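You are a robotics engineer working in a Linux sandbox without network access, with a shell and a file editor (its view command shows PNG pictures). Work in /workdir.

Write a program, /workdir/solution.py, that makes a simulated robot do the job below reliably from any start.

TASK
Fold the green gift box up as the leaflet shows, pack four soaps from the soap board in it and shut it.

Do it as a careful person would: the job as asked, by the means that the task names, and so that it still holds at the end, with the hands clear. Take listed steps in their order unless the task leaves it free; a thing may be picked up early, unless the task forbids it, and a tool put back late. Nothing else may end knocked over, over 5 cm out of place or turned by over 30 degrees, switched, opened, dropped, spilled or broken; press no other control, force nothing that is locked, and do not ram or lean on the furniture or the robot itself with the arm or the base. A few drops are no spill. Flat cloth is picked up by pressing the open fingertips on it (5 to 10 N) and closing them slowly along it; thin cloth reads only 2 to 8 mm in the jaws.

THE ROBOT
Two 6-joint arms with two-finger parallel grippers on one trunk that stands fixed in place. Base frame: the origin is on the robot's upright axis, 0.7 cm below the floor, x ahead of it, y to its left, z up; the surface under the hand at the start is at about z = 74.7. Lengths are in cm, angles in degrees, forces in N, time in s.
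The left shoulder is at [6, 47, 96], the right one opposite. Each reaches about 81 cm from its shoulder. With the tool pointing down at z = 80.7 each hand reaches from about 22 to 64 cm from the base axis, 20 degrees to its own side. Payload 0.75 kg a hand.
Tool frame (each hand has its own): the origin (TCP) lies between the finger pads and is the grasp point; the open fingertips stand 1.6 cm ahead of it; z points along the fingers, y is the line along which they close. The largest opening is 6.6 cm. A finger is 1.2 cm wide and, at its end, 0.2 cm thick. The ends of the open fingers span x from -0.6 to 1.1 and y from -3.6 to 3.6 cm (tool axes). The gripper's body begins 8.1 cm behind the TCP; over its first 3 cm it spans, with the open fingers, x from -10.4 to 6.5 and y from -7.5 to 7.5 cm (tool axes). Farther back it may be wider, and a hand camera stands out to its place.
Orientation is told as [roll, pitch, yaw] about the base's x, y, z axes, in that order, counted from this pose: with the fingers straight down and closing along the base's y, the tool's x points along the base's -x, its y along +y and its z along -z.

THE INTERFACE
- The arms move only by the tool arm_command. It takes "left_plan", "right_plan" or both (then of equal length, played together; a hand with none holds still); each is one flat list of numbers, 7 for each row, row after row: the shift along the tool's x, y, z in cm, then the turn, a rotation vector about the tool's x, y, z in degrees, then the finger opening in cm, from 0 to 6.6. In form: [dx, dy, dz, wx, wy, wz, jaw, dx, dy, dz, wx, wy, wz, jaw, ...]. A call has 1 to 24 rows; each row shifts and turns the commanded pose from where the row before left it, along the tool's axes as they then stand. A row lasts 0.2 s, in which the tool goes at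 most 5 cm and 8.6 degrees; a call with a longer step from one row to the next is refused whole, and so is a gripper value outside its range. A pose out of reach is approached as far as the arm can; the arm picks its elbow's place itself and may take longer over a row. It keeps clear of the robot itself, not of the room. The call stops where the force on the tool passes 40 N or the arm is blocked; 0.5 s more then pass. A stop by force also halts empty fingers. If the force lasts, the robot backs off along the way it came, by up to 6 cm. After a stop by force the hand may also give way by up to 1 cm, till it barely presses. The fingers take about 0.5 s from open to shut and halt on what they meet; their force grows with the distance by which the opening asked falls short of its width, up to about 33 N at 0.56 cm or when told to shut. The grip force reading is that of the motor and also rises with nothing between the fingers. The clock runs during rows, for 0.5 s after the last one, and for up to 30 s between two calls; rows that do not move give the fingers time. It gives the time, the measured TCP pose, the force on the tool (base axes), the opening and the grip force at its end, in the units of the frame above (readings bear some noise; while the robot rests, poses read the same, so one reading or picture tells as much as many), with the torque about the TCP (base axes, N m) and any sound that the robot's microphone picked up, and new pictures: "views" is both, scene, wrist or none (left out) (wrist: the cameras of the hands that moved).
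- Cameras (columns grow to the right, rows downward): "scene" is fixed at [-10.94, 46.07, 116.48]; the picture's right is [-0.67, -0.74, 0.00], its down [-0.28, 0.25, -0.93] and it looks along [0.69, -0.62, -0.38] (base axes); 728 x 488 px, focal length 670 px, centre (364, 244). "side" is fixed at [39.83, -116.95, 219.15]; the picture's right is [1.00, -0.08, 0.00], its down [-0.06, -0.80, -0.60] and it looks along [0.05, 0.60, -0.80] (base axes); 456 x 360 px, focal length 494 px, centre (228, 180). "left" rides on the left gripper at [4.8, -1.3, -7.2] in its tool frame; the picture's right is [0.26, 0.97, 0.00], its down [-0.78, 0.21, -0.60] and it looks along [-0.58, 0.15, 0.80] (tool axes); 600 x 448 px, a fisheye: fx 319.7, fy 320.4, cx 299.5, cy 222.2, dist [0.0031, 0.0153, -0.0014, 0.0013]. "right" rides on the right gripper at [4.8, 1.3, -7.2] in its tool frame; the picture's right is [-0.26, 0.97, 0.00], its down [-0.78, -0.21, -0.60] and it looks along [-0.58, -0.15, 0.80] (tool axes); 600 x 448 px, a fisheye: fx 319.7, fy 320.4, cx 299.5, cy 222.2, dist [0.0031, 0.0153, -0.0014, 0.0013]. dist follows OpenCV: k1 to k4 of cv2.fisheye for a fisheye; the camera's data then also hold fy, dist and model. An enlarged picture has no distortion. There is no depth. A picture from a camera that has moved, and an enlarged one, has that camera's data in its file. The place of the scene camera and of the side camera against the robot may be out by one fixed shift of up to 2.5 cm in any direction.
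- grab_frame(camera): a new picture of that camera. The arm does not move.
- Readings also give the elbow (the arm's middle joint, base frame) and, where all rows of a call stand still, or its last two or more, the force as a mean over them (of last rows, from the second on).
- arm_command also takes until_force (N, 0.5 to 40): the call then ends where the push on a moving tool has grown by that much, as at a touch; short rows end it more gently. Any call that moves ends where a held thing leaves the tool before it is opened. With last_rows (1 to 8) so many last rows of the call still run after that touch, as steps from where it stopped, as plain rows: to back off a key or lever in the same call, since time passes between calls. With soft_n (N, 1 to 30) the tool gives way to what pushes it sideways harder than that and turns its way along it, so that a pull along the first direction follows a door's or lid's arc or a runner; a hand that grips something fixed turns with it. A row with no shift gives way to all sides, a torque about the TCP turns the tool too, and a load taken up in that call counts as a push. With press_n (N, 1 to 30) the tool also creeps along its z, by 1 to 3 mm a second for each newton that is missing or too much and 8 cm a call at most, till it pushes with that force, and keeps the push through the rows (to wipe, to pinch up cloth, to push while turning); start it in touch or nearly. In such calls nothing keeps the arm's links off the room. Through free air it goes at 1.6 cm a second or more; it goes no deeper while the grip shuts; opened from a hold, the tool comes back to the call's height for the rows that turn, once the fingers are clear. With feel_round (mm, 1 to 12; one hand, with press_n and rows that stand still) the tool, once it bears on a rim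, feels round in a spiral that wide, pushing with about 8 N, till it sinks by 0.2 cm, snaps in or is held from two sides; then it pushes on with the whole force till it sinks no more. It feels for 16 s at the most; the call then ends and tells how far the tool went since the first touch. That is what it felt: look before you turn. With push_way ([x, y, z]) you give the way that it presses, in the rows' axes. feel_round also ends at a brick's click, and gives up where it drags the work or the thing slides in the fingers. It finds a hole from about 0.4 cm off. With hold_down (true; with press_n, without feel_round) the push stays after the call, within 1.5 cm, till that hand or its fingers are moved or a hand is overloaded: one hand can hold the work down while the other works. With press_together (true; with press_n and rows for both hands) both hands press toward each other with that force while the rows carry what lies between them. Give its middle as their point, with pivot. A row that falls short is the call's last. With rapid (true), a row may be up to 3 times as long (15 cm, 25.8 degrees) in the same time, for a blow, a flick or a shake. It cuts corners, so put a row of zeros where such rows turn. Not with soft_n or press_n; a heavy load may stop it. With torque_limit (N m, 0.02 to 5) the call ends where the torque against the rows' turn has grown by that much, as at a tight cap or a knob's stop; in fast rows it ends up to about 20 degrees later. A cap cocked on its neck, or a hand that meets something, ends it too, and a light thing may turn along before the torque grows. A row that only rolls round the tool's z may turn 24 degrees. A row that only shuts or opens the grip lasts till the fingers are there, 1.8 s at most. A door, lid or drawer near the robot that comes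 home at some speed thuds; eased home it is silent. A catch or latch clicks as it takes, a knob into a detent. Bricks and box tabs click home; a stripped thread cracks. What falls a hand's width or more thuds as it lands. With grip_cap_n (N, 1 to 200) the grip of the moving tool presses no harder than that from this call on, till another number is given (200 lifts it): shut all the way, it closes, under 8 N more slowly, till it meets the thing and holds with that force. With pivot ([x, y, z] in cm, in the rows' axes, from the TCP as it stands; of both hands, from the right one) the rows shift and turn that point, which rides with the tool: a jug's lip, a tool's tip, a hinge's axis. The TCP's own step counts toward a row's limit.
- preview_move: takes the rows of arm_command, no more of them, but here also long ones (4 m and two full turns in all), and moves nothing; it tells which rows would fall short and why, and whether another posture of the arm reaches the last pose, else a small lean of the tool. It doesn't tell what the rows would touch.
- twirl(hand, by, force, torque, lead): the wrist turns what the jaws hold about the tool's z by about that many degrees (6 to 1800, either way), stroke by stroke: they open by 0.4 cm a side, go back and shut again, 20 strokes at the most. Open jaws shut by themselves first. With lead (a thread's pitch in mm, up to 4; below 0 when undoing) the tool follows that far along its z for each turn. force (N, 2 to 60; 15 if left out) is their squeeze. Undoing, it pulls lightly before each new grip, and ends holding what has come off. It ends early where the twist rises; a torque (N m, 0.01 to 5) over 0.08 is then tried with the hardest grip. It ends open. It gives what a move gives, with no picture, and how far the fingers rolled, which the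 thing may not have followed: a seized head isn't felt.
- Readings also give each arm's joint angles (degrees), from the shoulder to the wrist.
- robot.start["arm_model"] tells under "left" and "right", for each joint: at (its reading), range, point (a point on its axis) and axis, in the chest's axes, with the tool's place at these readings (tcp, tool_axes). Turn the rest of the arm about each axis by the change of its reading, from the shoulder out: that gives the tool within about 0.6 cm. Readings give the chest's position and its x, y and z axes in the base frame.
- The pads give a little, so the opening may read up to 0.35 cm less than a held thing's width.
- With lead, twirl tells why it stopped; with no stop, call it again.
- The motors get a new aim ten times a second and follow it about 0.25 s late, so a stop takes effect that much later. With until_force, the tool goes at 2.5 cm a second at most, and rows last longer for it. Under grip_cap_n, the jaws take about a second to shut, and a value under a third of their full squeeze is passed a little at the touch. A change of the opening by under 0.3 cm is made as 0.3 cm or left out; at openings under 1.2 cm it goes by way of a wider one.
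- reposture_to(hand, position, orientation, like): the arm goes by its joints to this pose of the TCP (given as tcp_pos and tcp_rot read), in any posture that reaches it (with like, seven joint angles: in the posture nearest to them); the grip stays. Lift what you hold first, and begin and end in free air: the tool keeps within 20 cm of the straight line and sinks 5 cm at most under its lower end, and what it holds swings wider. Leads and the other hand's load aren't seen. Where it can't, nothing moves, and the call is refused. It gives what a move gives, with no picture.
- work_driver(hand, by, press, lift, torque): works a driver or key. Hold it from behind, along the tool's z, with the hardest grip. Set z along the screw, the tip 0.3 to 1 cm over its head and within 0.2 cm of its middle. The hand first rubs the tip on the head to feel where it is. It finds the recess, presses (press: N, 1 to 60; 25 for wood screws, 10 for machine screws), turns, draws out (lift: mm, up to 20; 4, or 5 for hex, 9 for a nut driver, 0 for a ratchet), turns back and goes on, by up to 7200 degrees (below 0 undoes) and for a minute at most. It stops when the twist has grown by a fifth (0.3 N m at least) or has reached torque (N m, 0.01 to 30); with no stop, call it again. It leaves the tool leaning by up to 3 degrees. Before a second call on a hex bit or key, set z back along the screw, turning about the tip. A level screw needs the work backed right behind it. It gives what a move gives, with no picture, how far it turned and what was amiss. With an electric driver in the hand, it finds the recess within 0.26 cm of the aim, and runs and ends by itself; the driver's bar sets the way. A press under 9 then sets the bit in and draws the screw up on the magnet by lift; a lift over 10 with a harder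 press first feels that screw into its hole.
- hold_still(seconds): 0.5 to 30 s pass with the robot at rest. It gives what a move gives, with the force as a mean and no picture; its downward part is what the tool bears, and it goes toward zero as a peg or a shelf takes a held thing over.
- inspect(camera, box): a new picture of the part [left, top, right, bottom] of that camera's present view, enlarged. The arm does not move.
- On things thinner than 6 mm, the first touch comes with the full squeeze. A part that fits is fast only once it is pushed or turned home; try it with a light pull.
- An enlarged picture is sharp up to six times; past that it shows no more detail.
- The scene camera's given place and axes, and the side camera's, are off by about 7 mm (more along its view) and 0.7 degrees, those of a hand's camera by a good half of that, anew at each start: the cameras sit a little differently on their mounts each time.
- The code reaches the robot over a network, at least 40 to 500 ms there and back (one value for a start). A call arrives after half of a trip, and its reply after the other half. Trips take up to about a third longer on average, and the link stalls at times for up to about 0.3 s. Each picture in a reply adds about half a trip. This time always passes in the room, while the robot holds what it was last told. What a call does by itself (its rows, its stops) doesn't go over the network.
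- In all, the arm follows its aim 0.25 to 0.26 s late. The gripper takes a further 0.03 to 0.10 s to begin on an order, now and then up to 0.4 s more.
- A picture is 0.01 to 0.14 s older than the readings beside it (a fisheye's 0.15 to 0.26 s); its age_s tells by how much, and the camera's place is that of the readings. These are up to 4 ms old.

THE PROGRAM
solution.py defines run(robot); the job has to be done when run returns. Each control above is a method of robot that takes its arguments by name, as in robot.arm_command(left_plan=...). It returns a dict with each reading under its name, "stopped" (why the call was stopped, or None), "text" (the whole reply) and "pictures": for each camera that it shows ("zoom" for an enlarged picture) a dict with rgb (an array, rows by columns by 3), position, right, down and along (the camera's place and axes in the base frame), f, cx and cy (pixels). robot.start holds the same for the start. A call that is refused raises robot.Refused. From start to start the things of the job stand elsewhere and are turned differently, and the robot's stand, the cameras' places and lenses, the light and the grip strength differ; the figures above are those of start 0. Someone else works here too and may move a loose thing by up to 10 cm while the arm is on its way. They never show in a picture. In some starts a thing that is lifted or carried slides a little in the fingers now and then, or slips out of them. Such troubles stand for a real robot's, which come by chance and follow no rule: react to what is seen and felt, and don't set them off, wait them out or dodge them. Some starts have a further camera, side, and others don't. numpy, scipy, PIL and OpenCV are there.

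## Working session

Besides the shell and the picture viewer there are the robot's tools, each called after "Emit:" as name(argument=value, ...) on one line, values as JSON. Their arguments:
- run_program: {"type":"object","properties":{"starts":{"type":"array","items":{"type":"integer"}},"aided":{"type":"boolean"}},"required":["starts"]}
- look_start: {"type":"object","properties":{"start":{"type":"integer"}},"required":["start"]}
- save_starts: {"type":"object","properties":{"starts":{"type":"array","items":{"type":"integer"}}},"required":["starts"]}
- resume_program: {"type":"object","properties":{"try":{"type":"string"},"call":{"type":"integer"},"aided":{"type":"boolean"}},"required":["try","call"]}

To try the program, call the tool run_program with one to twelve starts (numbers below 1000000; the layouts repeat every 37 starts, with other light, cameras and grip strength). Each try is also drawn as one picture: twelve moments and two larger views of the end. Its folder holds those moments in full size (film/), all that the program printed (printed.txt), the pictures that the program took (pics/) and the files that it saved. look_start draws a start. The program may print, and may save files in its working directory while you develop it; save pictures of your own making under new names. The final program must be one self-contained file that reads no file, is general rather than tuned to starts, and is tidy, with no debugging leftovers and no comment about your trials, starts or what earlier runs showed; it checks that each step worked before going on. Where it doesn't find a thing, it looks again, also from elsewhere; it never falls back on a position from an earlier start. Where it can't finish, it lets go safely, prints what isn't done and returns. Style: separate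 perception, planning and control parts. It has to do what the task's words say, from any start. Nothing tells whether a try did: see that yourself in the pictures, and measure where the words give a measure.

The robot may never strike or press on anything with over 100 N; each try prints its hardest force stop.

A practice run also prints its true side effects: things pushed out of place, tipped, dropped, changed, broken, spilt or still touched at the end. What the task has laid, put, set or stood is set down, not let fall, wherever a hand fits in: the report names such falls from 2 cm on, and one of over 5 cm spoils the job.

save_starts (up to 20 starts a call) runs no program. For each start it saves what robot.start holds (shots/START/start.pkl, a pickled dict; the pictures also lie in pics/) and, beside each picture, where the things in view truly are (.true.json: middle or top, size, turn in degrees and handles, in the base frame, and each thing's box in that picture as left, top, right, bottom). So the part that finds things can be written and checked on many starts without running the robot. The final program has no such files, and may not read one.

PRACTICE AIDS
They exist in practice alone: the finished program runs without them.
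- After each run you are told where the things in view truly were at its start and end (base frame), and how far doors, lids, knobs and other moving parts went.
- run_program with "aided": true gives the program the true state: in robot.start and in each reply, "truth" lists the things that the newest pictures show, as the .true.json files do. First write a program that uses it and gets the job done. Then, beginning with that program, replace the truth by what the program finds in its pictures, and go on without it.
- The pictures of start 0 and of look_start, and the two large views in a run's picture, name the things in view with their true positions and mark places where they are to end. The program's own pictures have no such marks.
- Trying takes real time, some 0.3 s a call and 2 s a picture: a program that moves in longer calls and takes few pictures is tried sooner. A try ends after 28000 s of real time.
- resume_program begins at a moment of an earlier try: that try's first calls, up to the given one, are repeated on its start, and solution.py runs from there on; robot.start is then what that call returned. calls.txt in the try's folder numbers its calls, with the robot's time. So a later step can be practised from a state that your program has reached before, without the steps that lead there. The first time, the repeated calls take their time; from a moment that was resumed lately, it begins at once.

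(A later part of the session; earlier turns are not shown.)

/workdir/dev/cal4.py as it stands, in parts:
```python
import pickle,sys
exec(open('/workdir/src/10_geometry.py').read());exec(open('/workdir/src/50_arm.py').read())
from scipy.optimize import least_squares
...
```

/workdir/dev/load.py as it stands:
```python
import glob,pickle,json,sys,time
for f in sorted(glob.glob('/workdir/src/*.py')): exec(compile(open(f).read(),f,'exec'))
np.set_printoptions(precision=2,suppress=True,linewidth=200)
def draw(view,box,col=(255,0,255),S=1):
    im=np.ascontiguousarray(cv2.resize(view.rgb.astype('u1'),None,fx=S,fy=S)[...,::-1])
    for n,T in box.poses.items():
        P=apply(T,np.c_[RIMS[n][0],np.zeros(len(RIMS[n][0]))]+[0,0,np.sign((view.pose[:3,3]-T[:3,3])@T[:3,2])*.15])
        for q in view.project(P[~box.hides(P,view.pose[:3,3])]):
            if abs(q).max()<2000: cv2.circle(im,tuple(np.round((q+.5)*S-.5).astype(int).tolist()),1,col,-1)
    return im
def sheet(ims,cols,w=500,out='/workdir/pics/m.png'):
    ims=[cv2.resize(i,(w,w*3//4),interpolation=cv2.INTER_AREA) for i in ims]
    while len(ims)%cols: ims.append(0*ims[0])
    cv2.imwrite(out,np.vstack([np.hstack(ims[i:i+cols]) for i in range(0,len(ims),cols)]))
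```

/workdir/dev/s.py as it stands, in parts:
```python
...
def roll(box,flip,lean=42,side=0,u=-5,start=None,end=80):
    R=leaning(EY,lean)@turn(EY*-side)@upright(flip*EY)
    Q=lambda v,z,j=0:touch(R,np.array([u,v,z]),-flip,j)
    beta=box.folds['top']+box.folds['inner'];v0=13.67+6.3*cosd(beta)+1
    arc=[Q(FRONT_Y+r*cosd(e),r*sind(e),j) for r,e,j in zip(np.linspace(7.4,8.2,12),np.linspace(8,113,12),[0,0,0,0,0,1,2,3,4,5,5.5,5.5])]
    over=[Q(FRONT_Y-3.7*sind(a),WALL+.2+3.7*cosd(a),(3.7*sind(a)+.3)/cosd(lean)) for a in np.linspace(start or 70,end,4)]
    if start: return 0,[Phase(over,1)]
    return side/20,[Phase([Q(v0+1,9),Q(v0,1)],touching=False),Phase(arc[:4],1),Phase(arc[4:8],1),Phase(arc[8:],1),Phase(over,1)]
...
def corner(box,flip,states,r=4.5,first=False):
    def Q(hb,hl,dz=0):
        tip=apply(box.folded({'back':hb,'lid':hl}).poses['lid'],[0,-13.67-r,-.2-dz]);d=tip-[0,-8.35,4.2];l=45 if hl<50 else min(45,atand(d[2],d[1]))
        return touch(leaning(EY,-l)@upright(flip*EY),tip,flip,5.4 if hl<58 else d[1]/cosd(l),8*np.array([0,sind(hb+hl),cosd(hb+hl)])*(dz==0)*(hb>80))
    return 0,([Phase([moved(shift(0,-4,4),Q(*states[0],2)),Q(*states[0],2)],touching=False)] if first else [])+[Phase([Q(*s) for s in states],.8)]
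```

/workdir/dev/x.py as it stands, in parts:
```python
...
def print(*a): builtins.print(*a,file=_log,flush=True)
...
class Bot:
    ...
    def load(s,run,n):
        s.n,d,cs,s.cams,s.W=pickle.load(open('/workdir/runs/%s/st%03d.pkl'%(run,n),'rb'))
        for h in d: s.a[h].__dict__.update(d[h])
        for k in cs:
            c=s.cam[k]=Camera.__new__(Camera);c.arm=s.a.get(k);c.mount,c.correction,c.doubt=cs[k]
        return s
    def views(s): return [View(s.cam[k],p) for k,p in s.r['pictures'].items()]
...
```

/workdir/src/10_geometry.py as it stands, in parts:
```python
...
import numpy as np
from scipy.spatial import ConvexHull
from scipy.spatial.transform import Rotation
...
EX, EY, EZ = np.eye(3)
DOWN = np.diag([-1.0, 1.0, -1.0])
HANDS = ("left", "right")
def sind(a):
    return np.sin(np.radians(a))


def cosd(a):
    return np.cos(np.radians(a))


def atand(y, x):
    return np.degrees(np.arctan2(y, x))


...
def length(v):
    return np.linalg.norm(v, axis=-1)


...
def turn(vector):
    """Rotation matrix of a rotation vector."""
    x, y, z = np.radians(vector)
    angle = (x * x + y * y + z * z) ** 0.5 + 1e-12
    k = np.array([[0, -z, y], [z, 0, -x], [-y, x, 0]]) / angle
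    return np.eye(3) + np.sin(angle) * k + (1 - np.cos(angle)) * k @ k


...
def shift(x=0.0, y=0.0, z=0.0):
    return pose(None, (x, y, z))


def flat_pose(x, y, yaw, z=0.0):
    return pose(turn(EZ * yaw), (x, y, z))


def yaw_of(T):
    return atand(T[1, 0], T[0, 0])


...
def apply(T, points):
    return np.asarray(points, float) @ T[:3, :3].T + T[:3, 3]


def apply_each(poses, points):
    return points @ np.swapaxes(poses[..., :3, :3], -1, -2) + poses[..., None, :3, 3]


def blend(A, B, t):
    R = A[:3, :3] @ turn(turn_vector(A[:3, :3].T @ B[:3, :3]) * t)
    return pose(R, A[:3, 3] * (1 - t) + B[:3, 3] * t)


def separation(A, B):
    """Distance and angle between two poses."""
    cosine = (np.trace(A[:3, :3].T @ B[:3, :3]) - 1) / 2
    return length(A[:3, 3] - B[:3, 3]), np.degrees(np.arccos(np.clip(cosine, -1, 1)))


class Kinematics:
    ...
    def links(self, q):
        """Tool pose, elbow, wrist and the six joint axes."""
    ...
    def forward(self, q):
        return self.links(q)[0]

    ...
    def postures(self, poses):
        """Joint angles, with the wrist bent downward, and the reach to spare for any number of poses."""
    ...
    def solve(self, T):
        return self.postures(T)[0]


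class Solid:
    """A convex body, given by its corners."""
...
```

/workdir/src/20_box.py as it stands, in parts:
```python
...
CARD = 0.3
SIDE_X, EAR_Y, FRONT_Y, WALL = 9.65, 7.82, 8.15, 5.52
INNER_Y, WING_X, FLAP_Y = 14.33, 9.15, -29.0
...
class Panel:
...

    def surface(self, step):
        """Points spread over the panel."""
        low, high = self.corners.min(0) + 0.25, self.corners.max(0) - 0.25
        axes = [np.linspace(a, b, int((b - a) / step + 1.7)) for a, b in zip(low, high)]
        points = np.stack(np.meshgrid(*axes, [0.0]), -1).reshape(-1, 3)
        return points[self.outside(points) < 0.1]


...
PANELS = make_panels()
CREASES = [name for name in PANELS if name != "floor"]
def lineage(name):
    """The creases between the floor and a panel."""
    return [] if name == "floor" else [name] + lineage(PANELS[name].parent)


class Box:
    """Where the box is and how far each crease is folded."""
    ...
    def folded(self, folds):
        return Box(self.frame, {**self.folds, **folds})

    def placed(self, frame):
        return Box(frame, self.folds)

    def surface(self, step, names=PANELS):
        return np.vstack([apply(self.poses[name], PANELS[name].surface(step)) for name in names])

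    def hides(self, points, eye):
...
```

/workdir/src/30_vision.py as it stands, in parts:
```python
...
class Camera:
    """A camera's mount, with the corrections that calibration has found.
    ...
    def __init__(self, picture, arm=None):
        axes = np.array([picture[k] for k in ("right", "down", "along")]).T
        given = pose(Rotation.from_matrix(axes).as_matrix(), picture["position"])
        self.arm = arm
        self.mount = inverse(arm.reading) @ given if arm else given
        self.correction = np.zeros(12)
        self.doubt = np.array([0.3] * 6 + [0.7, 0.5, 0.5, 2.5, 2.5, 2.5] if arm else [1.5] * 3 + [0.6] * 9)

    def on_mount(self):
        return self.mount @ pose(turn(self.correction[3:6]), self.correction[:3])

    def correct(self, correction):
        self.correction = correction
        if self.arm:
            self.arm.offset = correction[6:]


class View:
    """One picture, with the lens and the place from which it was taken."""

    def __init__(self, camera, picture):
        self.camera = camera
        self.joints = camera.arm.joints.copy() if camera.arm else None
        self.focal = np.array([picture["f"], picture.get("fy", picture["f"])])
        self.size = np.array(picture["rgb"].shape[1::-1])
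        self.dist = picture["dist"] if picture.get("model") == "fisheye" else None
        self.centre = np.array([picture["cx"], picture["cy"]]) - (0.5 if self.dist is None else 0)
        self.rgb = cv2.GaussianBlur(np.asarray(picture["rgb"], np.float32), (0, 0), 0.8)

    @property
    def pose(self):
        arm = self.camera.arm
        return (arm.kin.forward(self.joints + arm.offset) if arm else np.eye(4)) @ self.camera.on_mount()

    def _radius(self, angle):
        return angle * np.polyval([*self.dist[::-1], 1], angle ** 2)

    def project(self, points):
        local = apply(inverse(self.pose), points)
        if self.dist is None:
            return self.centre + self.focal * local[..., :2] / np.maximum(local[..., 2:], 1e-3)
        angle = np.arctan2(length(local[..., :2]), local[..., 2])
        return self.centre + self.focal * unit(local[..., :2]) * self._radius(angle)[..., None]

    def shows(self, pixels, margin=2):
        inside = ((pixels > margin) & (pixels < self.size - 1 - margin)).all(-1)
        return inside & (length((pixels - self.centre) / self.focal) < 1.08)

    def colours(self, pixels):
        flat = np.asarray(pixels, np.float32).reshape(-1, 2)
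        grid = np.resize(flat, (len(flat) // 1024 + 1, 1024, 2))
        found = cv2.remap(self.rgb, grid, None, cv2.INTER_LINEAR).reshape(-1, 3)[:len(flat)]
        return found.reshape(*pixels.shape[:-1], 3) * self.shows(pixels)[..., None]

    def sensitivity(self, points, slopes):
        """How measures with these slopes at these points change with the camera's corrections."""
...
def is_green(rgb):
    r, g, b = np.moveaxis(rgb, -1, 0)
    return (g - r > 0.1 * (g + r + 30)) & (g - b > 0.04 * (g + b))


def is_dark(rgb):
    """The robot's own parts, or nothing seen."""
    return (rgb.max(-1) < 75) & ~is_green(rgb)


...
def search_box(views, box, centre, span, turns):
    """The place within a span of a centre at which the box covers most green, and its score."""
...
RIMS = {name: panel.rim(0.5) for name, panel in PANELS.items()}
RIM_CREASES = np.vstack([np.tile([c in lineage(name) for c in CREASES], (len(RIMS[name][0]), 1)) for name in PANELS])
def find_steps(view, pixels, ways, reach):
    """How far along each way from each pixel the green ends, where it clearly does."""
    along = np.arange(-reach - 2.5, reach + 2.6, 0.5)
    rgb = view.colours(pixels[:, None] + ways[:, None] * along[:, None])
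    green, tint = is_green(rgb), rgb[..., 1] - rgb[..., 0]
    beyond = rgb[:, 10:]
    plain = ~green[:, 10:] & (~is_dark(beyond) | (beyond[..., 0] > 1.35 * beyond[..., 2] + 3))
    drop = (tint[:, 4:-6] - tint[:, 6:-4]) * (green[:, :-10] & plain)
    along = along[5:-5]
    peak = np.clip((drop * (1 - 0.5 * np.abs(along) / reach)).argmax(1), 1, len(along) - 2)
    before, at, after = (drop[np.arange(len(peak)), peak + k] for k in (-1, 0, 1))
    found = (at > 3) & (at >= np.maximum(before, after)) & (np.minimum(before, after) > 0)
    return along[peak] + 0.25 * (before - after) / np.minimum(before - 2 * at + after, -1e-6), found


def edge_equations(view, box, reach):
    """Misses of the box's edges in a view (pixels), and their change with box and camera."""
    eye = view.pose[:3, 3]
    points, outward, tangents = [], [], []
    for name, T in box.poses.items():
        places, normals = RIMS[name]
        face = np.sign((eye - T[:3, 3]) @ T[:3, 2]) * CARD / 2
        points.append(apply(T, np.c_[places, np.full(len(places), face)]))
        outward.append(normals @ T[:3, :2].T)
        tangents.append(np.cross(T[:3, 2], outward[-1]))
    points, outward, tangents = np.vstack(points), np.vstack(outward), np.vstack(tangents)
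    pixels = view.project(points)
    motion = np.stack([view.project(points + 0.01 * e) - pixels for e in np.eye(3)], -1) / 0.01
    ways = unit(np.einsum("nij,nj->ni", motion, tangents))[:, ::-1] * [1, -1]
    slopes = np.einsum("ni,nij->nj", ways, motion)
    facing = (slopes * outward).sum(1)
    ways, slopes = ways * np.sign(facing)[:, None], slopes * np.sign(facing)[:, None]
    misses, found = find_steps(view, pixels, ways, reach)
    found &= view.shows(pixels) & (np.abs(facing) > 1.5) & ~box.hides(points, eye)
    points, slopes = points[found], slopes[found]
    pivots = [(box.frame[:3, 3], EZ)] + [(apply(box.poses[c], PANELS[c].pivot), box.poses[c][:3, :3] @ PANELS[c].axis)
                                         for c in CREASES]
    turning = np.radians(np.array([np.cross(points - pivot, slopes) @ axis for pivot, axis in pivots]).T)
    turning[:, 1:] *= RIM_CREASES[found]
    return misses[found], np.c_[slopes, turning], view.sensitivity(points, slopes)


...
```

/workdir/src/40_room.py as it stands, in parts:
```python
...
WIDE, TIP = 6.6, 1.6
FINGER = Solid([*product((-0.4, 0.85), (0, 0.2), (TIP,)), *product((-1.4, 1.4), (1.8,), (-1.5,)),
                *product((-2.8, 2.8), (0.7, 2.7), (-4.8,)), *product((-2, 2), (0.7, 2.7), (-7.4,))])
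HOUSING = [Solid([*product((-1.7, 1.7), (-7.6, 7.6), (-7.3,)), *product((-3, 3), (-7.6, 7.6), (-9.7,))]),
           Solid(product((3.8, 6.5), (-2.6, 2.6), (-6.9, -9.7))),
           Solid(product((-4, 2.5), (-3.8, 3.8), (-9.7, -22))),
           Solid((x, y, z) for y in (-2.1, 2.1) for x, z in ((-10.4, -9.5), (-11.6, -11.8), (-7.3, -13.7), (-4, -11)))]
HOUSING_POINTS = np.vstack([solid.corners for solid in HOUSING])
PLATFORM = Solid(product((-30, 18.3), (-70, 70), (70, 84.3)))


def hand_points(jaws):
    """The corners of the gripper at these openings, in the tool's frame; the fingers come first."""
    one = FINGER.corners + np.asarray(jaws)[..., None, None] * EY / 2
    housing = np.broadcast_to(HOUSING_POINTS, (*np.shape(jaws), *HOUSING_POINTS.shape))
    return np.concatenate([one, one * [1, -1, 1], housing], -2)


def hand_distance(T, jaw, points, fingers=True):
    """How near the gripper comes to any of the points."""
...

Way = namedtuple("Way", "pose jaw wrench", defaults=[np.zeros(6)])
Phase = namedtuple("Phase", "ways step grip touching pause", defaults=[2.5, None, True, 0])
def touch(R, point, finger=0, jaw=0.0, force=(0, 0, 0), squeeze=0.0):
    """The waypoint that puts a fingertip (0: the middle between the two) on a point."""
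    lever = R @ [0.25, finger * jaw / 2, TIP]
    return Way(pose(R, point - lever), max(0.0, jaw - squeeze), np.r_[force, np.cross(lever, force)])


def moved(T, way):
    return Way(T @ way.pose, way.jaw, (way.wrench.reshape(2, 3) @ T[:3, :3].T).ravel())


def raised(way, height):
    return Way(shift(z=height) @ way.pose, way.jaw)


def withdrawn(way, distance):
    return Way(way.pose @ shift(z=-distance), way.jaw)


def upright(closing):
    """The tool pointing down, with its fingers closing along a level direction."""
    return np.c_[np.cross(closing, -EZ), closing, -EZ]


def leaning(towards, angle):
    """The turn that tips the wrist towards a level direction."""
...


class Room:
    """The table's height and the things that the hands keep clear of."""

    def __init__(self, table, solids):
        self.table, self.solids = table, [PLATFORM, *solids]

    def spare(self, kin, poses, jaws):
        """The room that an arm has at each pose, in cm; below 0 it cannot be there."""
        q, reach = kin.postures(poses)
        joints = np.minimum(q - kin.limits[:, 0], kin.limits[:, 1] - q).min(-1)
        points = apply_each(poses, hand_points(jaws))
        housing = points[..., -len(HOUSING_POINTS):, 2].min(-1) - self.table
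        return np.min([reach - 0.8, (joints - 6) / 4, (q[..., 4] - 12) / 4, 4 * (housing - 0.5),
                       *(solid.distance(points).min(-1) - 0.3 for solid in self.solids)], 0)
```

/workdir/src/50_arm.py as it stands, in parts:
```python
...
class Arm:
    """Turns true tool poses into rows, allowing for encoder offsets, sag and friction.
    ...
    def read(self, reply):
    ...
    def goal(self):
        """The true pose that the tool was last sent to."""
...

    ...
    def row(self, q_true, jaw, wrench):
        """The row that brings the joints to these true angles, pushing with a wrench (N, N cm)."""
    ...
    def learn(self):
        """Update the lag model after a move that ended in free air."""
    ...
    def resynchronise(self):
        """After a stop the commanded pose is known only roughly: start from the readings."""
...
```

View /workdir/pics/m.png

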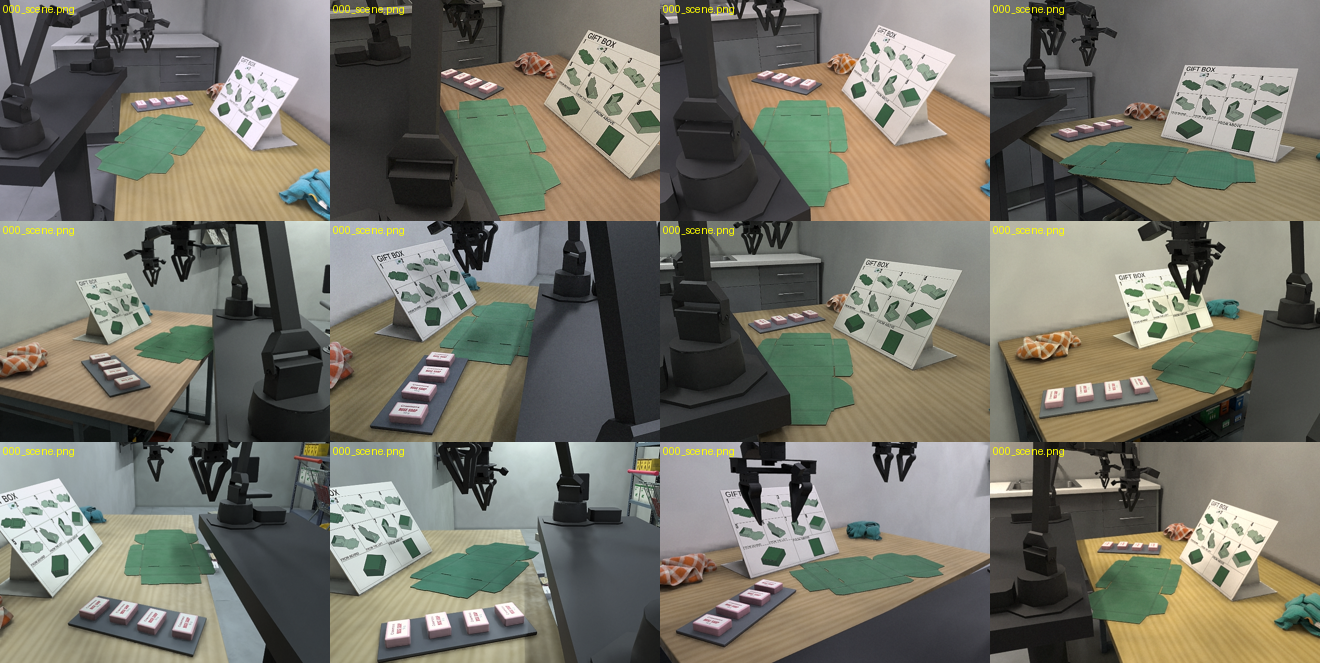

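```bash
cd /workdir; mkdir -p old; cp -r src dev/x.py dev/s.py old/; cat > /tmp/a.py <<'EOF'
exec(open('/workdir/dev/load.py').read())
P={h:[] for h in HANDS};C=[]
for s in range(40):
    r=pickle.load(open(f'/workdir/shots/{s}/start.pkl','rb'))
    for h in HANDS: P[h].append(list(r[h+'_tcp_pos'])+list(r[h+'_tcp_rot']))
    if s%3: continue
    V=[View(Camera(p,Arm(r,k) if k in HANDS else None),p) for k,p in r['pictures'].items()]
    box,sc=search_box(V,Box(np.eye(4)),[42,0,74.2],45,np.arange(0,360,4.))
    out=[]
    for v in V:
        ring=np.vstack([apply(box.poses[n],np.c_[RIMS[n][0]+3*RIMS[n][1],0*RIMS[n][0][:,0]]) for n in PANELS]);c=v.colours(v.project(ring));c=c[~is_dark(c)&~is_green(c)]
        g=v.colours(v.project(box.surface(1)));g=g[is_green(g)]
        ch=lambda c:np.log((c[:,[0,2]]+2)/(c[:,[1]]+2))
        if len(c)>20 and len(g)>20: C.append(np.r_[np.median(ch(c),0),np.median(abs(ch(c)-np.median(ch(c),0)),0),np.median(c[:,1]),np.median(ch(g),0),np.median(g[:,1])])
for h in HANDS: print(np.min(P[h],0),np.max(P[h],0))
print(np.percentile(C,[0,10,50,90,100],axis=0))
print([k for k in r if k not in('pictures','text','arm_model')]);print(r['text'][-600:])
EOF
timeout 300 python3 /tmp/a.py
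```

```text
[27.56  3.73 95.31 -1.5   0.3  -0.2 ] [ 48.3   76.22 107.19   0.9    1.5    0.  ]
[ 26.16 -41.24  95.28  -0.8    0.3    0.  ] [ 44.64  -0.18 107.59  -0.1    0.8    0.2 ]
[[ -0.04  -0.57   0.     0.01 116.98  -0.71  -0.41 102.23]
 [  0.04  -0.49   0.01   0.01 135.07  -0.53  -0.32 116.12]
 [  0.13  -0.25   0.01   0.02 161.95  -0.45  -0.24 136.16]
 [  0.23  -0.16   0.02   0.04 186.93  -0.34  -0.17 157.84]
 [  0.26  -0.12   0.08   0.06 211.75  -0.29  -0.13 181.94]]
['stopped', 'clock', 'left_tcp_pos', 'left_tcp_rot', 'left_wrist_force', 'left_moment', 'left_finger_gap', 'left_finger_force', 'left_joint angles', 'left_elbow', 'right_tcp_pos', 'right_tcp_rot', 'right_wrist_force', 'right_moment', 'right_finger_gap', 'right_finger_force', 'right_joint angles', 'right_elbow', 'chest position', 'chest axes']
0.4, -0.1]
left_wrist_force: [0.3, -0.1, 0.3]
left_moment: [0.03, 0.01, 0.04]
left_finger_gap: 6.59
left_finger_force: 0.1
left_joint angles: [51.1, 12.7, 0.0, 82.9, 0.0, 85.2, 50.9]
left_elbow: [13.79, 37.3, 124.01]
right_tcp_pos: [26.16, -12.46, 107.4]
right_tcp_rot: [-0.6, 0.3, 0.1]
right_wrist_force: [-0.7, 0.6, -0.4]
right_moment: [-0.02, -0.02, 0.0]
right_finger_gap: 6.59
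right_finger_force: 0.1
right_joint angles: [59.7, 8.6, 0.0, 76.5, 0.0, 95.6, 59.6]
right_elbow: [11.2, -38.1, 124.8]
chest position: [-0.01, -0.01, 96.01]
chest axes: [[1.0, 0.0, 0.0], [0.0, 1.0, 0.0], [0.0, 0.0, 1.0]]
```

```bash
cd /workdir; python3 - <<'EOF'
s=open('src/10_geometry.py').read()
s=s.replace("from scipy.spatial import ConvexHull","from scipy import ndimage\nfrom scipy.spatial import ConvexHull")
open('src/10_geometry.py','w').write(s)

s=open('src/20_box.py').read()
s=s.replace('''    def surface(self, step):
        """Points spread over the panel."""''','''    def outline(self, step):
        """Points all round the panel."""
        sides = zip(self.corners, np.roll(self.corners, -1, 0))
        points = np.vstack([np.linspace(a, b, int(length(b - a) / step) + 1, endpoint=False) for a, b in sides])
        return np.c_[points, np.zeros(len(points))]

    def surface(self, step):
        """Points spread over the panel."""''')
s=s.replace('''    def surface(self, step, names=PANELS):
        return np.vstack([apply(self.poses[name], PANELS[name].surface(step)) for name in names])
''','''    def surface(self, step):
        return np.vstack([apply(T, PANELS[name].surface(step)) for name, T in self.poses.items()])

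    def outlines(self, step):
        return np.vstack([apply(T, PANELS[name].outline(step)) for name, T in self.poses.items()])
''')
open('src/20_box.py','w').write(s)

s=open('src/30_vision.py').read()
s=s.replace('''        self.correction = np.zeros(12)
''','''        self.gain = np.ones(3, np.float32)
        self.correction = self.usual = np.zeros(12)
''')
s=s.replace('''            self.arm.offset = correction[6:]
''','''            self.arm.offset = correction[6:]

    def settle(self):
        """End the calibration. The joint offsets stay free to follow the arm's flex from look to look."""
        self.usual = self.correction
        self.doubt = np.array([0.01] * 6 + [0.25] * 6 if self.arm else [0.04] * 12)
''')
s=s.replace('''(0, 0), 0.8)

    @property
    def pose(self):
        arm = self.camera.arm
        return (arm.kin.forward(self.joints + arm.offset) if arm else np.eye(4)) @ self.camera.on_mount()
''','''(0, 0), 0.8)
        self._pose = self._correction = None

    @property
    def pose(self):
        if self._correction is not self.camera.correction:
            arm = self.camera.arm
            carrier = arm.kin.forward(self.joints + arm.offset) if arm else np.eye(4)
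            self._pose, self._correction = carrier @ self.camera.on_mount(), self.camera.correction
        return self._pose

    @property
    def image(self):
        """The picture without the camera's colour cast."""
        return self.rgb * self.camera.gain

    def scale(self, point):
        """Pixels to a cm at a point."""
        return self.focal[0] / length(point - self.pose[:3, 3])
''')
s=s.replace("return found.reshape(*pixels.shape[:-1], 3) * self.shows(pixels)[..., None]","return found.reshape(*pixels.shape[:-1], 3) * self.camera.gain * self.shows(pixels)[..., None]")
s=s.replace('''def edge_equations(view, box, reach):
    """Misses of the box's edges in a view (pixels), and their change with box and camera."""
    eye = view.pose[:3, 3]
''','''def find_edges(view, box, reach, wanted):
    """The wanted rim points near which the view shows an edge: index, place, miss (pixels) and its slope."""
    eye = view.pose[:3, 3]
''')
s=s.replace("    points, outward, tangents = np.vstack(points), np.vstack(outward), np.vstack(tangents)\n","    points, outward, tangents = (np.vstack(a)[wanted] for a in (points, outward, tangents))\n")
s=s[:s.index("    points, slopes = points[found], slopes[found]")]+'''    return np.flatnonzero(wanted)[found], points[found], misses[found], slopes[found]


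def box_sensitivity(box, index, points, slopes):
    """How the misses of rim points change with the box's place, its yaw and its creases."""
    pivots = [(box.frame[:3, 3], EZ)]
    pivots += [(apply(box.poses[c], PANELS[c].pivot), box.poses[c][:3, :3] @ PANELS[c].axis) for c in CREASES]
    turning = np.radians(np.array([np.cross(points - pivot, slopes) @ axis for pivot, axis in pivots]).T)
    turning[:, 1:] *= RIM_CREASES[index]
    return np.c_[slopes, turning]


def rims_beyond(creases):
    return RIM_CREASES[:, [c in creases for c in CREASES]].any(1)


def fit_box(views, box, reaches, loose=None, ignored=(), height_doubt=1e-3):
    """Fit the box's edges and the cameras' corrections to the views.

    loose tells by how many degrees creases may be off; panels beyond the ignored creases
    are left out. Gives the box and the number of edge points that agree with it.
    """
    cameras = list({id(v.camera): v.camera for v in views}.values())
    first = np.r_[box.frame[:3, 3], yaw_of(box.frame), [box.folds[c] for c in CREASES]]
    doubt = np.r_[1.5, 1.5, height_doubt, 6, [(loose or {}).get(c, 1e-3) for c in CREASES]]
    count = len(first)
    state = np.r_[first, np.ravel([c.correction for c in cameras])]
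    first = np.r_[first, np.ravel([c.usual for c in cameras])]
    doubt = np.r_[doubt, np.ravel([c.doubt for c in cameras])]
    for reach in reaches:
        normal, pull, support = np.diag(doubt ** -2.0), (first - state) / doubt ** 2, 0
        for view in views:
            scale = reach if view.camera.arm else max(2.5, reach / 2)
            index, points, misses, slopes = find_edges(view, box, scale, ~rims_beyond(ignored))
            J = np.zeros((len(misses), len(state)))
            J[:, :count] = box_sensitivity(box, index, points, slopes)
            J[:, count + 12 * cameras.index(view.camera) + np.arange(12)] = view.sensitivity(points, slopes)
            weights = 1 / (1 + (4 * misses / scale) ** 2) ** 1.5 / (0.3 * scale) ** 2
            normal += J.T @ (J * weights[:, None])
            pull += J.T @ (misses * weights)
            support += int((np.abs(misses) < 1.5).sum())
        state = state + np.linalg.solve(normal, pull)
        box = Box(flat_pose(*state[:2], state[3], state[2]), dict(zip(CREASES, state[4:count])))
        for camera, correction in zip(cameras, state[count:].reshape(-1, 12)):
            camera.correct(correction)
    return box, support


OUTLINES = {name: panel.outline(1.5) for name, panel in PANELS.items()}


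def silhouette(view, box, names=PANELS):
    mask = np.zeros(view.size[::-1], np.uint8)
    for name in names:
        pixels = np.clip(view.project(apply(box.poses[name], OUTLINES[name])), -5000, 5000)
        cv2.fillPoly(mask, [np.round(pixels * 8).astype(np.int32)], 1, shift=3)
    return mask > 0


def green_votes(view):
    """1 where a view shows card, -1 where it shows something else and 0 where it cannot tell."""
    image = view.image
    green = cv2.morphologyEx(is_green(image).astype(np.uint8), cv2.MORPH_CLOSE, np.ones((5, 5), np.uint8))
    return np.where(green, 1, np.where(is_dark(image), 0, -1)).astype(np.int8)


def read_crease(votes, box, crease, low, high):
    """The box with that angle of one crease at which silhouette and edges agree best with the views."""
    moving = [name for name in PANELS if crease in lineage(name)]
    guesses = [box.folded({crease: angle}) for angle in np.arange(low, high + 1, 3.0)]
    scores = np.array([-abs(guess.folds[crease] - box.folds[crease]) / 20 for guess in guesses])
    for view, vote in votes.items():
        vote = vote * ~silhouette(view, box, set(PANELS) - set(moving))
        scale = view.scale(apply(box.poses[crease], PANELS[crease].pivot))
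        for i, guess in enumerate(guesses):
            scores[i] += vote[silhouette(view, guess, moving)].sum() / scale ** 2
            scores[i] += 0.3 * len(find_edges(view, guess, max(1.5, 0.2 * scale), rims_beyond([crease]))[0])
    return guesses[scores.argmax()]


def agreement(votes, box):
    """The share of the box's silhouettes that shows card."""
    seen = np.concatenate([vote[silhouette(view, box)] for view, vote in votes.items()])
    return (seen > 0).sum() / ((seen != 0).sum() + 100)


def track_box(views, box, changed):
    """Find the box again, or None. changed gives the range of each crease whose angle is open."""
    votes = {view: green_votes(view) for view in views}
    loose = {c: 2.5 for c in CREASES if c in changed or (box.folds[c] > 4 and c != "top")}
    for moved_far in (False, True):
        for view in views:
            view.camera.correct(view.camera.usual)
        guess = box
        if moved_far:
            guess, _ = search_box(views, box, box.frame[:3, 3], 16, yaw_of(box.frame) + np.arange(-45, 46, 3))
        guess, _ = fit_box(views, guess, (30, 18, 10, 6), ignored=changed)
        for crease in list(changed) * min(2, len(changed)):
            guess = read_crease(votes, guess, crease, *changed[crease])
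        guess, support = fit_box(views, guess, (8, 5, 3, 3), loose)
        if support >= 25 and agreement(votes, guess) > 0.88:
            return guess
    for view in views:
        view.camera.correct(view.camera.usual)
    return None


def find_blank(views, centre, span):
    """Find the flat blank and calibrate the cameras on it, or None."""
    box, score = search_box(views, Box(np.eye(4)), centre, span, np.arange(0, 360, 4.0))
    if score < 0.4:
        return None
    balance_colours(views, box)
    return fit_box(views, box, (50, 40, 30, 20, 12, 8, 4, 3, 3), height_doubt=1.0)[0]


'''
open('src/30_vision.py','w').write(s)
EOF
cat > src/35_table.py <<'EOF'
# ======================================================================================
# Perception: the table and what stands on it
# ======================================================================================

MAP_CORNER, MAP_SHAPE = np.array([0, -95, 0]), (96, 181, 36)
AROUND_BLANK = np.vstack([np.c_[places + 3 * normals, np.zeros(len(places))] for places, normals in RIMS.values()])


def tint(rgb):
    """Red and blue against green, which shade does not change."""
    return np.log((rgb[..., [0, 2]] + 2) / (rgb[..., [1]] + 2))


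def tints_at_blank(views, box):
    """The tint of the table round the flat blank and that of the card, or None where too little is seen."""
    wood = np.vstack([view.colours(view.project(apply(box.frame, AROUND_BLANK))) for view in views])
    card = np.vstack([view.colours(view.project(box.surface(1.0))) for view in views])
    wood, card = wood[~is_dark(wood) & ~is_green(wood)], card[is_green(card)]
    if min(len(wood), len(card)) < 30:
        return None
    return np.median(tint(wood), 0), np.median(tint(card), 0)


def balance_colours(views, box):
    """Set each camera's gains so that table and card lie alike on either side of the test for green."""
    for camera in {view.camera for view in views}:
        tints = tints_at_blank([view for view in views if view.camera is camera], box)
        if tints:
            change = [-0.2, -0.25] - np.mean(tints, 0)
            camera.gain[[0, 2]] *= np.exp(change)
            camera.wood = tints[0] + change


def shows_wood(view):
    image = cv2.GaussianBlur(view.image, (0, 0), 1.0)
    wood = (length((tint(image) - view.camera.wood) / [0.09, 0.13]) < 1) & (image[..., 1] > 35)
    return cv2.morphologyEx(wood.astype(np.uint8), cv2.MORPH_OPEN, np.ones((7, 7), np.uint8)) > 0


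def carve(views, masks, points):
    """How many views show their mask through each point."""
    count = np.zeros(points.shape[:-1], int)
    for view, mask in zip(views, masks):
        pixels = view.project(points)
        columns, rows = np.moveaxis(np.clip(np.round(pixels), 0, view.size - 1).astype(int), -1, 0)
        count += mask[rows, columns] & view.shows(pixels)
    return count


def map_table(views, blank):
    """Maps, in cells of 1 cm, of where the table is and of how high things may stand on it."""
    cells = np.moveaxis(np.indices(MAP_SHAPE), 0, -1) + MAP_CORNER + EZ * (blank.frame[2, 3] - CARD / 2)
    woods = [shows_wood(view) for view in views]
    grounds = [wood | ndimage.binary_dilation(silhouette(view, blank) & is_green(view.image), iterations=4)
               for view, wood in zip(views, woods)]
    free = carve(views, grounds, cells) > 0
    patches, _ = ndimage.label(ndimage.binary_opening(free[..., 0], iterations=2))
    bare = (patches == np.bincount(patches[patches > 0]).argmax()) & (carve(views, woods, cells[:, :, 0]) > 1)
    hull = cv2.convexHull(np.argwhere(ndimage.binary_opening(bare, iterations=2))[:, ::-1].astype(np.int32))
    top = cv2.fillConvexPoly(np.zeros(MAP_SHAPE[:2], np.uint8), hull, 1) > 0
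    free[..., 28:] = True
    before_table = ~np.maximum.accumulate(ndimage.binary_erosion(top, iterations=2), 0) & top.any(0)
    return top, np.where(before_table, 0, free.argmax(-1))


EOF
python3 - <<'EOF'
s=open('/workdir/src/30_vision.py').read()
s=s.replace("        self.gain = np.ones(3, np.float32)\n","        self.gain, self.wood = np.ones(3, np.float32), np.array([0.1, -0.25])\n")
s=s.replace("green, tint = is_green(rgb), rgb[..., 1] - rgb[..., 0]","green, excess = is_green(rgb), rgb[..., 1] - rgb[..., 0]").replace("(tint[:, 4:-6] - tint[:, 6:-4])","(excess[:, 4:-6] - excess[:, 6:-4])")
open('/workdir/src/30_vision.py','w').write(s)
s=open('/workdir/src/40_room.py').read()
s=s.replace("PLATFORM = Solid(product((-30, 18.3), (-70, 70), (70, 84.3)))\n","")
s=s.replace('''Way = namedtuple''','''def hand_skin(way):
    """Points all over the gripper at a waypoint."""
    pieces = [solid.corners for solid in HOUSING] + [(FINGER.corners + EY * way.jaw / 2) * [1, s, 1] for s in (-1, 1)]
    points = np.vstack([(c[:, None] * share + c * (1 - share)).reshape(-1, 3) for c in pieces for share in (0.25, 0.5)])
    return apply(way.pose, np.unique(np.round(points), axis=0))


Way = namedtuple''')
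s=s[:s.index("class Room:")]+'''class Room:
    """The table, and how far each point is from the things on it and from the robot's trunk."""

    def __init__(self, table, top, heights):
        self.table, self.corner = table, MAP_CORNER + EZ * table
        x, y, z = np.indices(MAP_SHAPE) + self.corner[:, None, None, None]
        trunk = (x < 18.3) & (z > table + 2.5) & (z < 84.3) | (np.hypot(x - 6, np.abs(y) - 47) < 11)
        self.distances = ndimage.distance_transform_edt(~trunk & (z - table > heights[..., None] - 0.5)) - 0.5
        self.depths = ndimage.distance_transform_edt(top) - ndimage.distance_transform_edt(~top)

    def _cells(self, points):
        return tuple(np.moveaxis(np.clip(points - self.corner + 0.5, 0, np.subtract(MAP_SHAPE, 1)).astype(int), -1, 0))

    def clearance(self, points):
        return self.distances[self._cells(points)]

    def support(self, points):
        """How far points lie inside the table's edge."""
        return self.depths[self._cells(points)[:2]]

    def spare(self, kin, poses, jaw, fingers=True):
        """The room that an arm has at each pose, in cm; below 0 it cannot be there."""
        q, reach = kin.postures(poses)
        joints = np.minimum(q - kin.limits[:, 0], kin.limits[:, 1] - q).min(-1)
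        room = np.min([reach - 0.8, (joints - 6) / 4, (q[:, 4] - 12) / 4], 0)
        reached = room > -1
        points = apply_each(poses[reached], hand_points(jaw))
        housing, tips = points[:, -len(HOUSING_POINTS):], points[:, [0, len(FINGER.corners)]]
        footing = np.where(tips[..., 2] < self.table + 0.7, self.support(tips) - 1, 9)
        room[reached] = np.min([room[reached], footing.min(-1), 4 * (housing[..., 2].min(-1) - self.table - 0.5),
                                self.clearance(points if fingers else housing).min(-1) - 0.3], 0)
        return room


'''
open('/workdir/src/40_room.py','w').write(s)
EOF
cat > src/45_strokes.py <<'EOF'
# ======================================================================================
# Planning: strokes (each gives the phases of one hand's motion, in the box's frame)
# ======================================================================================

def ahead(v, z, u=0.0):
    return np.array([u, v, z])


def pin(box, point, force, lean, heading, spin):
    """Hold the card down with the shut fingers."""
    R = leaning([cosd(heading), sind(heading), 0], lean) @ turn(EZ * (heading + spin)) @ DOWN
    on = touch(R, np.add(point, EZ * 0.25))
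    return [Phase([raised(on, 9), raised(on, 1.5)], touching=False),
            Phase([on, touch(R, np.add(point, EZ * 0.25), force=-EZ * force)]),
            Phase([on, withdrawn(raised(on, 1), 10)])]


def lift(box, name, top, flip, lean, along=0.0):
    """Bend a panel up with one hand: one fingertip pins the card inside the crease, the other raises the edge.

    Card springs back, so it takes three strokes: two that pinch the edge and one that
    pushes the face, and this one goes on to the angle top and stays there for a while.
    """
    panel, angle = PANELS[name], box.folds[name]
    width = ((panel.corners - panel.pivot[:2]) @ panel.outward[:2]).max()
    span = width * cosd(angle)
    roomy = max(WIDE - 0.8 - span, (WIDE - span) / 2)
    inset = min(roomy + 0.5 * (angle > 55), 0.45 if name == "inner" else width - 0.6)
    start, end, force, cap = (-2.4, 32, 22, 9) if angle < 5 else (-1, 44, 12, 5)
    level = turn(panel.outward * lean) @ upright(flip * panel.outward)
    grip_height = width * sind(angle - start) - inset * sind(start)

    def slope(tilt):
        return np.degrees(np.arcsin(min(1, (grip_height + inset * sind(tilt)) / width)))

    def gap(tilt):
        return min(WIDE, width * cosd(slope(tilt)) + inset * cosd(tilt))

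    def way(tilt, jaw=WIDE, height=0.0, push=0.0, squeeze=0.0, inside=inset):
        point = panel.pivot + panel.axis * along - panel.outward * inside + EZ * (0.1 + height + 0.6 * abs(sind(lean)))
        return touch(turn(panel.axis * tilt) @ level, point, -flip, min(WIDE, jaw), -EZ * push, squeeze)

    if angle > 40:
        start = 1
    entry, tilts = min(inset, roomy - 0.5 * (angle > 25)), np.linspace(start, end, 8)
    phases = [Phase([way(start, height=8, inside=entry), way(start, height=max(1.2, grip_height - 1.5), inside=entry),
                     way(start, height=0.9)], touching=False),
              Phase([way(start), way(start, push=force)])]
    if angle > 40:
        phases += [Phase([way(t, gap(t) + 0.2, push=force) for t in tilts], grip=8)]
    else:
        phases += [Phase([way(start, gap(start), push=force, squeeze=s) for s in (0, 0.8)], grip=cap),
                   Phase([way(t, gap(t), push=force, squeeze=1) for t in tilts[1:]])]
    if top and slope(end) > 48:
        left = 180 - min(top, 132 + np.degrees(np.arcsin(0.7 * inset / width)))
        jaw = (inset * sind(left) - CARD / 2) / sind(end + left)
        phases += [Phase([way(end, jaw + more, push=8) for more in (0.8, 0, 0)], 0.3, 20, pause=7)]
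    return phases + [Phase([way(end, gap(end) + 0.4, push=6), way(end - 15, push=6), way(5, push=6),
                            way(5, height=0.3)], 0.5),
                     Phase([way(5, height=8, inside=inset - 0.3)], touching=False)]


def swing_ear(box, name, flip, lean):
    """Take an ear by its faces from above, bend it far in, wait, and bring it back square."""
    _, s, t = name
    start, side = box.folds[name], box.folds["side", s]

    def way(angle, jaw=0.0):
        def ear_pose(ahead_by):
            return box.folded({name: angle, ("side", s): max(side, min(88, side + ahead_by + (angle - start) / 3))}).poses[name]
        grasp = np.c_[np.cross(flip * EZ, -s * EX), flip * EZ, -s * EX]
        R = ear_pose(14)[:3, :3] @ turn(EZ * lean * s * t) @ grasp
        return touch(R, apply(ear_pose(0), [s * 12.6, t * 11.3, 0]), 0, jaw)

    loose = way(91, 2.5)
    return [Phase([withdrawn(way(start, 4), 8), way(start, 4)], touching=False),
            Phase([way(start)], grip=15),
            Phase([way(a) for a in np.linspace(start, 152, 20)], pause=7),
            Phase([way(a) for a in np.linspace(152, 91, 9)]),
            Phase([loose]),
            Phase([withdrawn(loose, 8)], touching=False)]


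def roll_front(box, u, flip, ease):
    """Raise the front wall by its bent inner wall, then turn the inner wall over with the upper finger."""
    def way(v, z, jaw=0.0, force=(0, 0, 0), lean=42):
        return touch(leaning(EY, lean) @ upright(flip * EY), ahead(v, z, u), -flip, jaw, force)

    def over(angle):
        v, z = 8.75 - 3.7 * sind(angle), 6.1 + 3.7 * cosd(angle)
        return way(v, z, (8.4 + 0.11 * z - v) / (cosd(42) + 0.11 * sind(42)), -EZ * min(10, (angle - 60) / 3))

    edge = FRONT_Y + WALL + 6.3 * cosd(box.folds["inner"]) + 1
    arc = zip(np.linspace(7.4, 8.2, 12), np.linspace(8, 108, 12), np.clip(np.arange(12) - 4, 0, 4.6))
    rising = [way(FRONT_Y + r * cosd(e), r * sind(e), jaw, 4 * ahead(-sind(e), cosd(e)), 42 - ease * max(0, 1 - e / 50))
              for r, e, jaw in arc]
    end = Way(*over(130)[:2])
    clear = moved(shift(0, 0.4, 3.5), end._replace(jaw=end.jaw + 0.6))
    return [Phase([way(edge + 1, 8, lean=42 - ease), way(edge, 1, lean=42 - ease)], touching=False),
            Phase(rising, 1),
            Phase([over(a) for a in (60, 70, 80, 90, 100, 110, 120, 130, 130)], 0.25),
            Phase([end, clear, withdrawn(clear, 5)], 1)]


def squeeze_front(box, u, flip, lean):
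    """Straddle the half-turned inner wall and the front wall, and bring them together."""
    R = leaning(EX * u, lean) @ upright(flip * EY)

    def way(angle, force=None, more=0.0):
        v = np.interp(angle, [120, 180], [8.3, 7.3]) - 3.8 * sind(angle)
        outer = np.interp(angle, [120, 160], [8.8, 8.4])
        push = 5 + 14 * sind(angle) if force is None else force
        return touch(R, ahead(v, 6 + 3.8 * cosd(angle), u), -flip, outer - v + more, -EZ * push)

    near, loose = way(120, 0, 1.2), way(180, 0)._replace(jaw=5)
    return [Phase([raised(near, 7), raised(near, 1.5)], touching=False),
            Phase([near, way(130), way(140), way(148), way(148)], 0.4, 40),
            Phase([way(a) for a in (156, 164, 172, 180, 180)], 0.3),
            Phase([way(180, 0), loose, loose, raised(loose, 9)])]


def raise_back(box, s, flip, lean):
    """Lift the lid by one of its wings, which starts the back wall's crease."""
    def way(angle, jaw=0.0, force=0.0):
        R = leaning(EY, 0.6 * angle - 15 - lean) @ leaning(-s * EX, 14) @ upright(flip * EX)
        point = apply(box.folded({"back": angle}).poses["lid"], [s * (WING_X - 0.4), -22.3, 2.4])
        return touch(R, point, 0, jaw, force * ahead(sind(angle - 20), cosd(angle - 20)))

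    start, loose = box.folds["back"], way(32, 4.5)
    return [Phase([withdrawn(way(start, 5), 7), way(start, 5)], touching=False),
            Phase([way(start)], grip=7),
            Phase([way(a, force=4) for a in np.linspace(start, 56, 10)], 1.5, pause=3),
            Phase([way(a) for a in np.linspace(56, 32, 4)]),
            Phase([loose]),
            Phase([withdrawn(loose, 8)], touching=False)]


def behind_lid(box, back, lid, radius, distance):
    return apply(box.folded({"back": back, "lid": lid}).poses["lid"], [0, -FRONT_Y - WALL - radius, -distance])


def push_lid(box, states, spin):
    """Push the lid from behind through these angles of back wall and lid; the last ones let it come back."""
    def way(back, lid, distance=0.35):
        R = leaning(-EY, np.interp(back + lid, [90, 170], [45, 20])) @ turn(EZ * spin) @ DOWN
        return touch(R, behind_lid(box, back, lid, 13, distance))

    now = box.folds["back"], box.folds["lid"]
    peak = int(np.argmax(np.sum(states, 1)))
    before = moved(shift(y=-6 if sum(now) < 30 else -4), way(*now, 2.35))
    after = moved(shift(y=-3), way(*states[-1], 2.35))
    return [Phase([raised(before, 9), before], touching=False),
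            Phase([way(*now)] + [way(*state) for state in states[:peak + 1] if sum(state) > sum(now)], 1.2, pause=4),
            Phase([way(*state) for state in states[peak + 1:]] + [after], 1.5)]


def cup_lid(box, flip):
    """Hold the lid half shut with one finger while the other backs the back wall, then follow it down."""
    def way(back, lid, distance=0.2, force=8.0):
        tip = behind_lid(box, back, lid, 4.5, distance)
        _, v, z = tip - ahead(-8.35, 4.2)
        lean = 45 if lid < 50 else min(45, atand(z, v))
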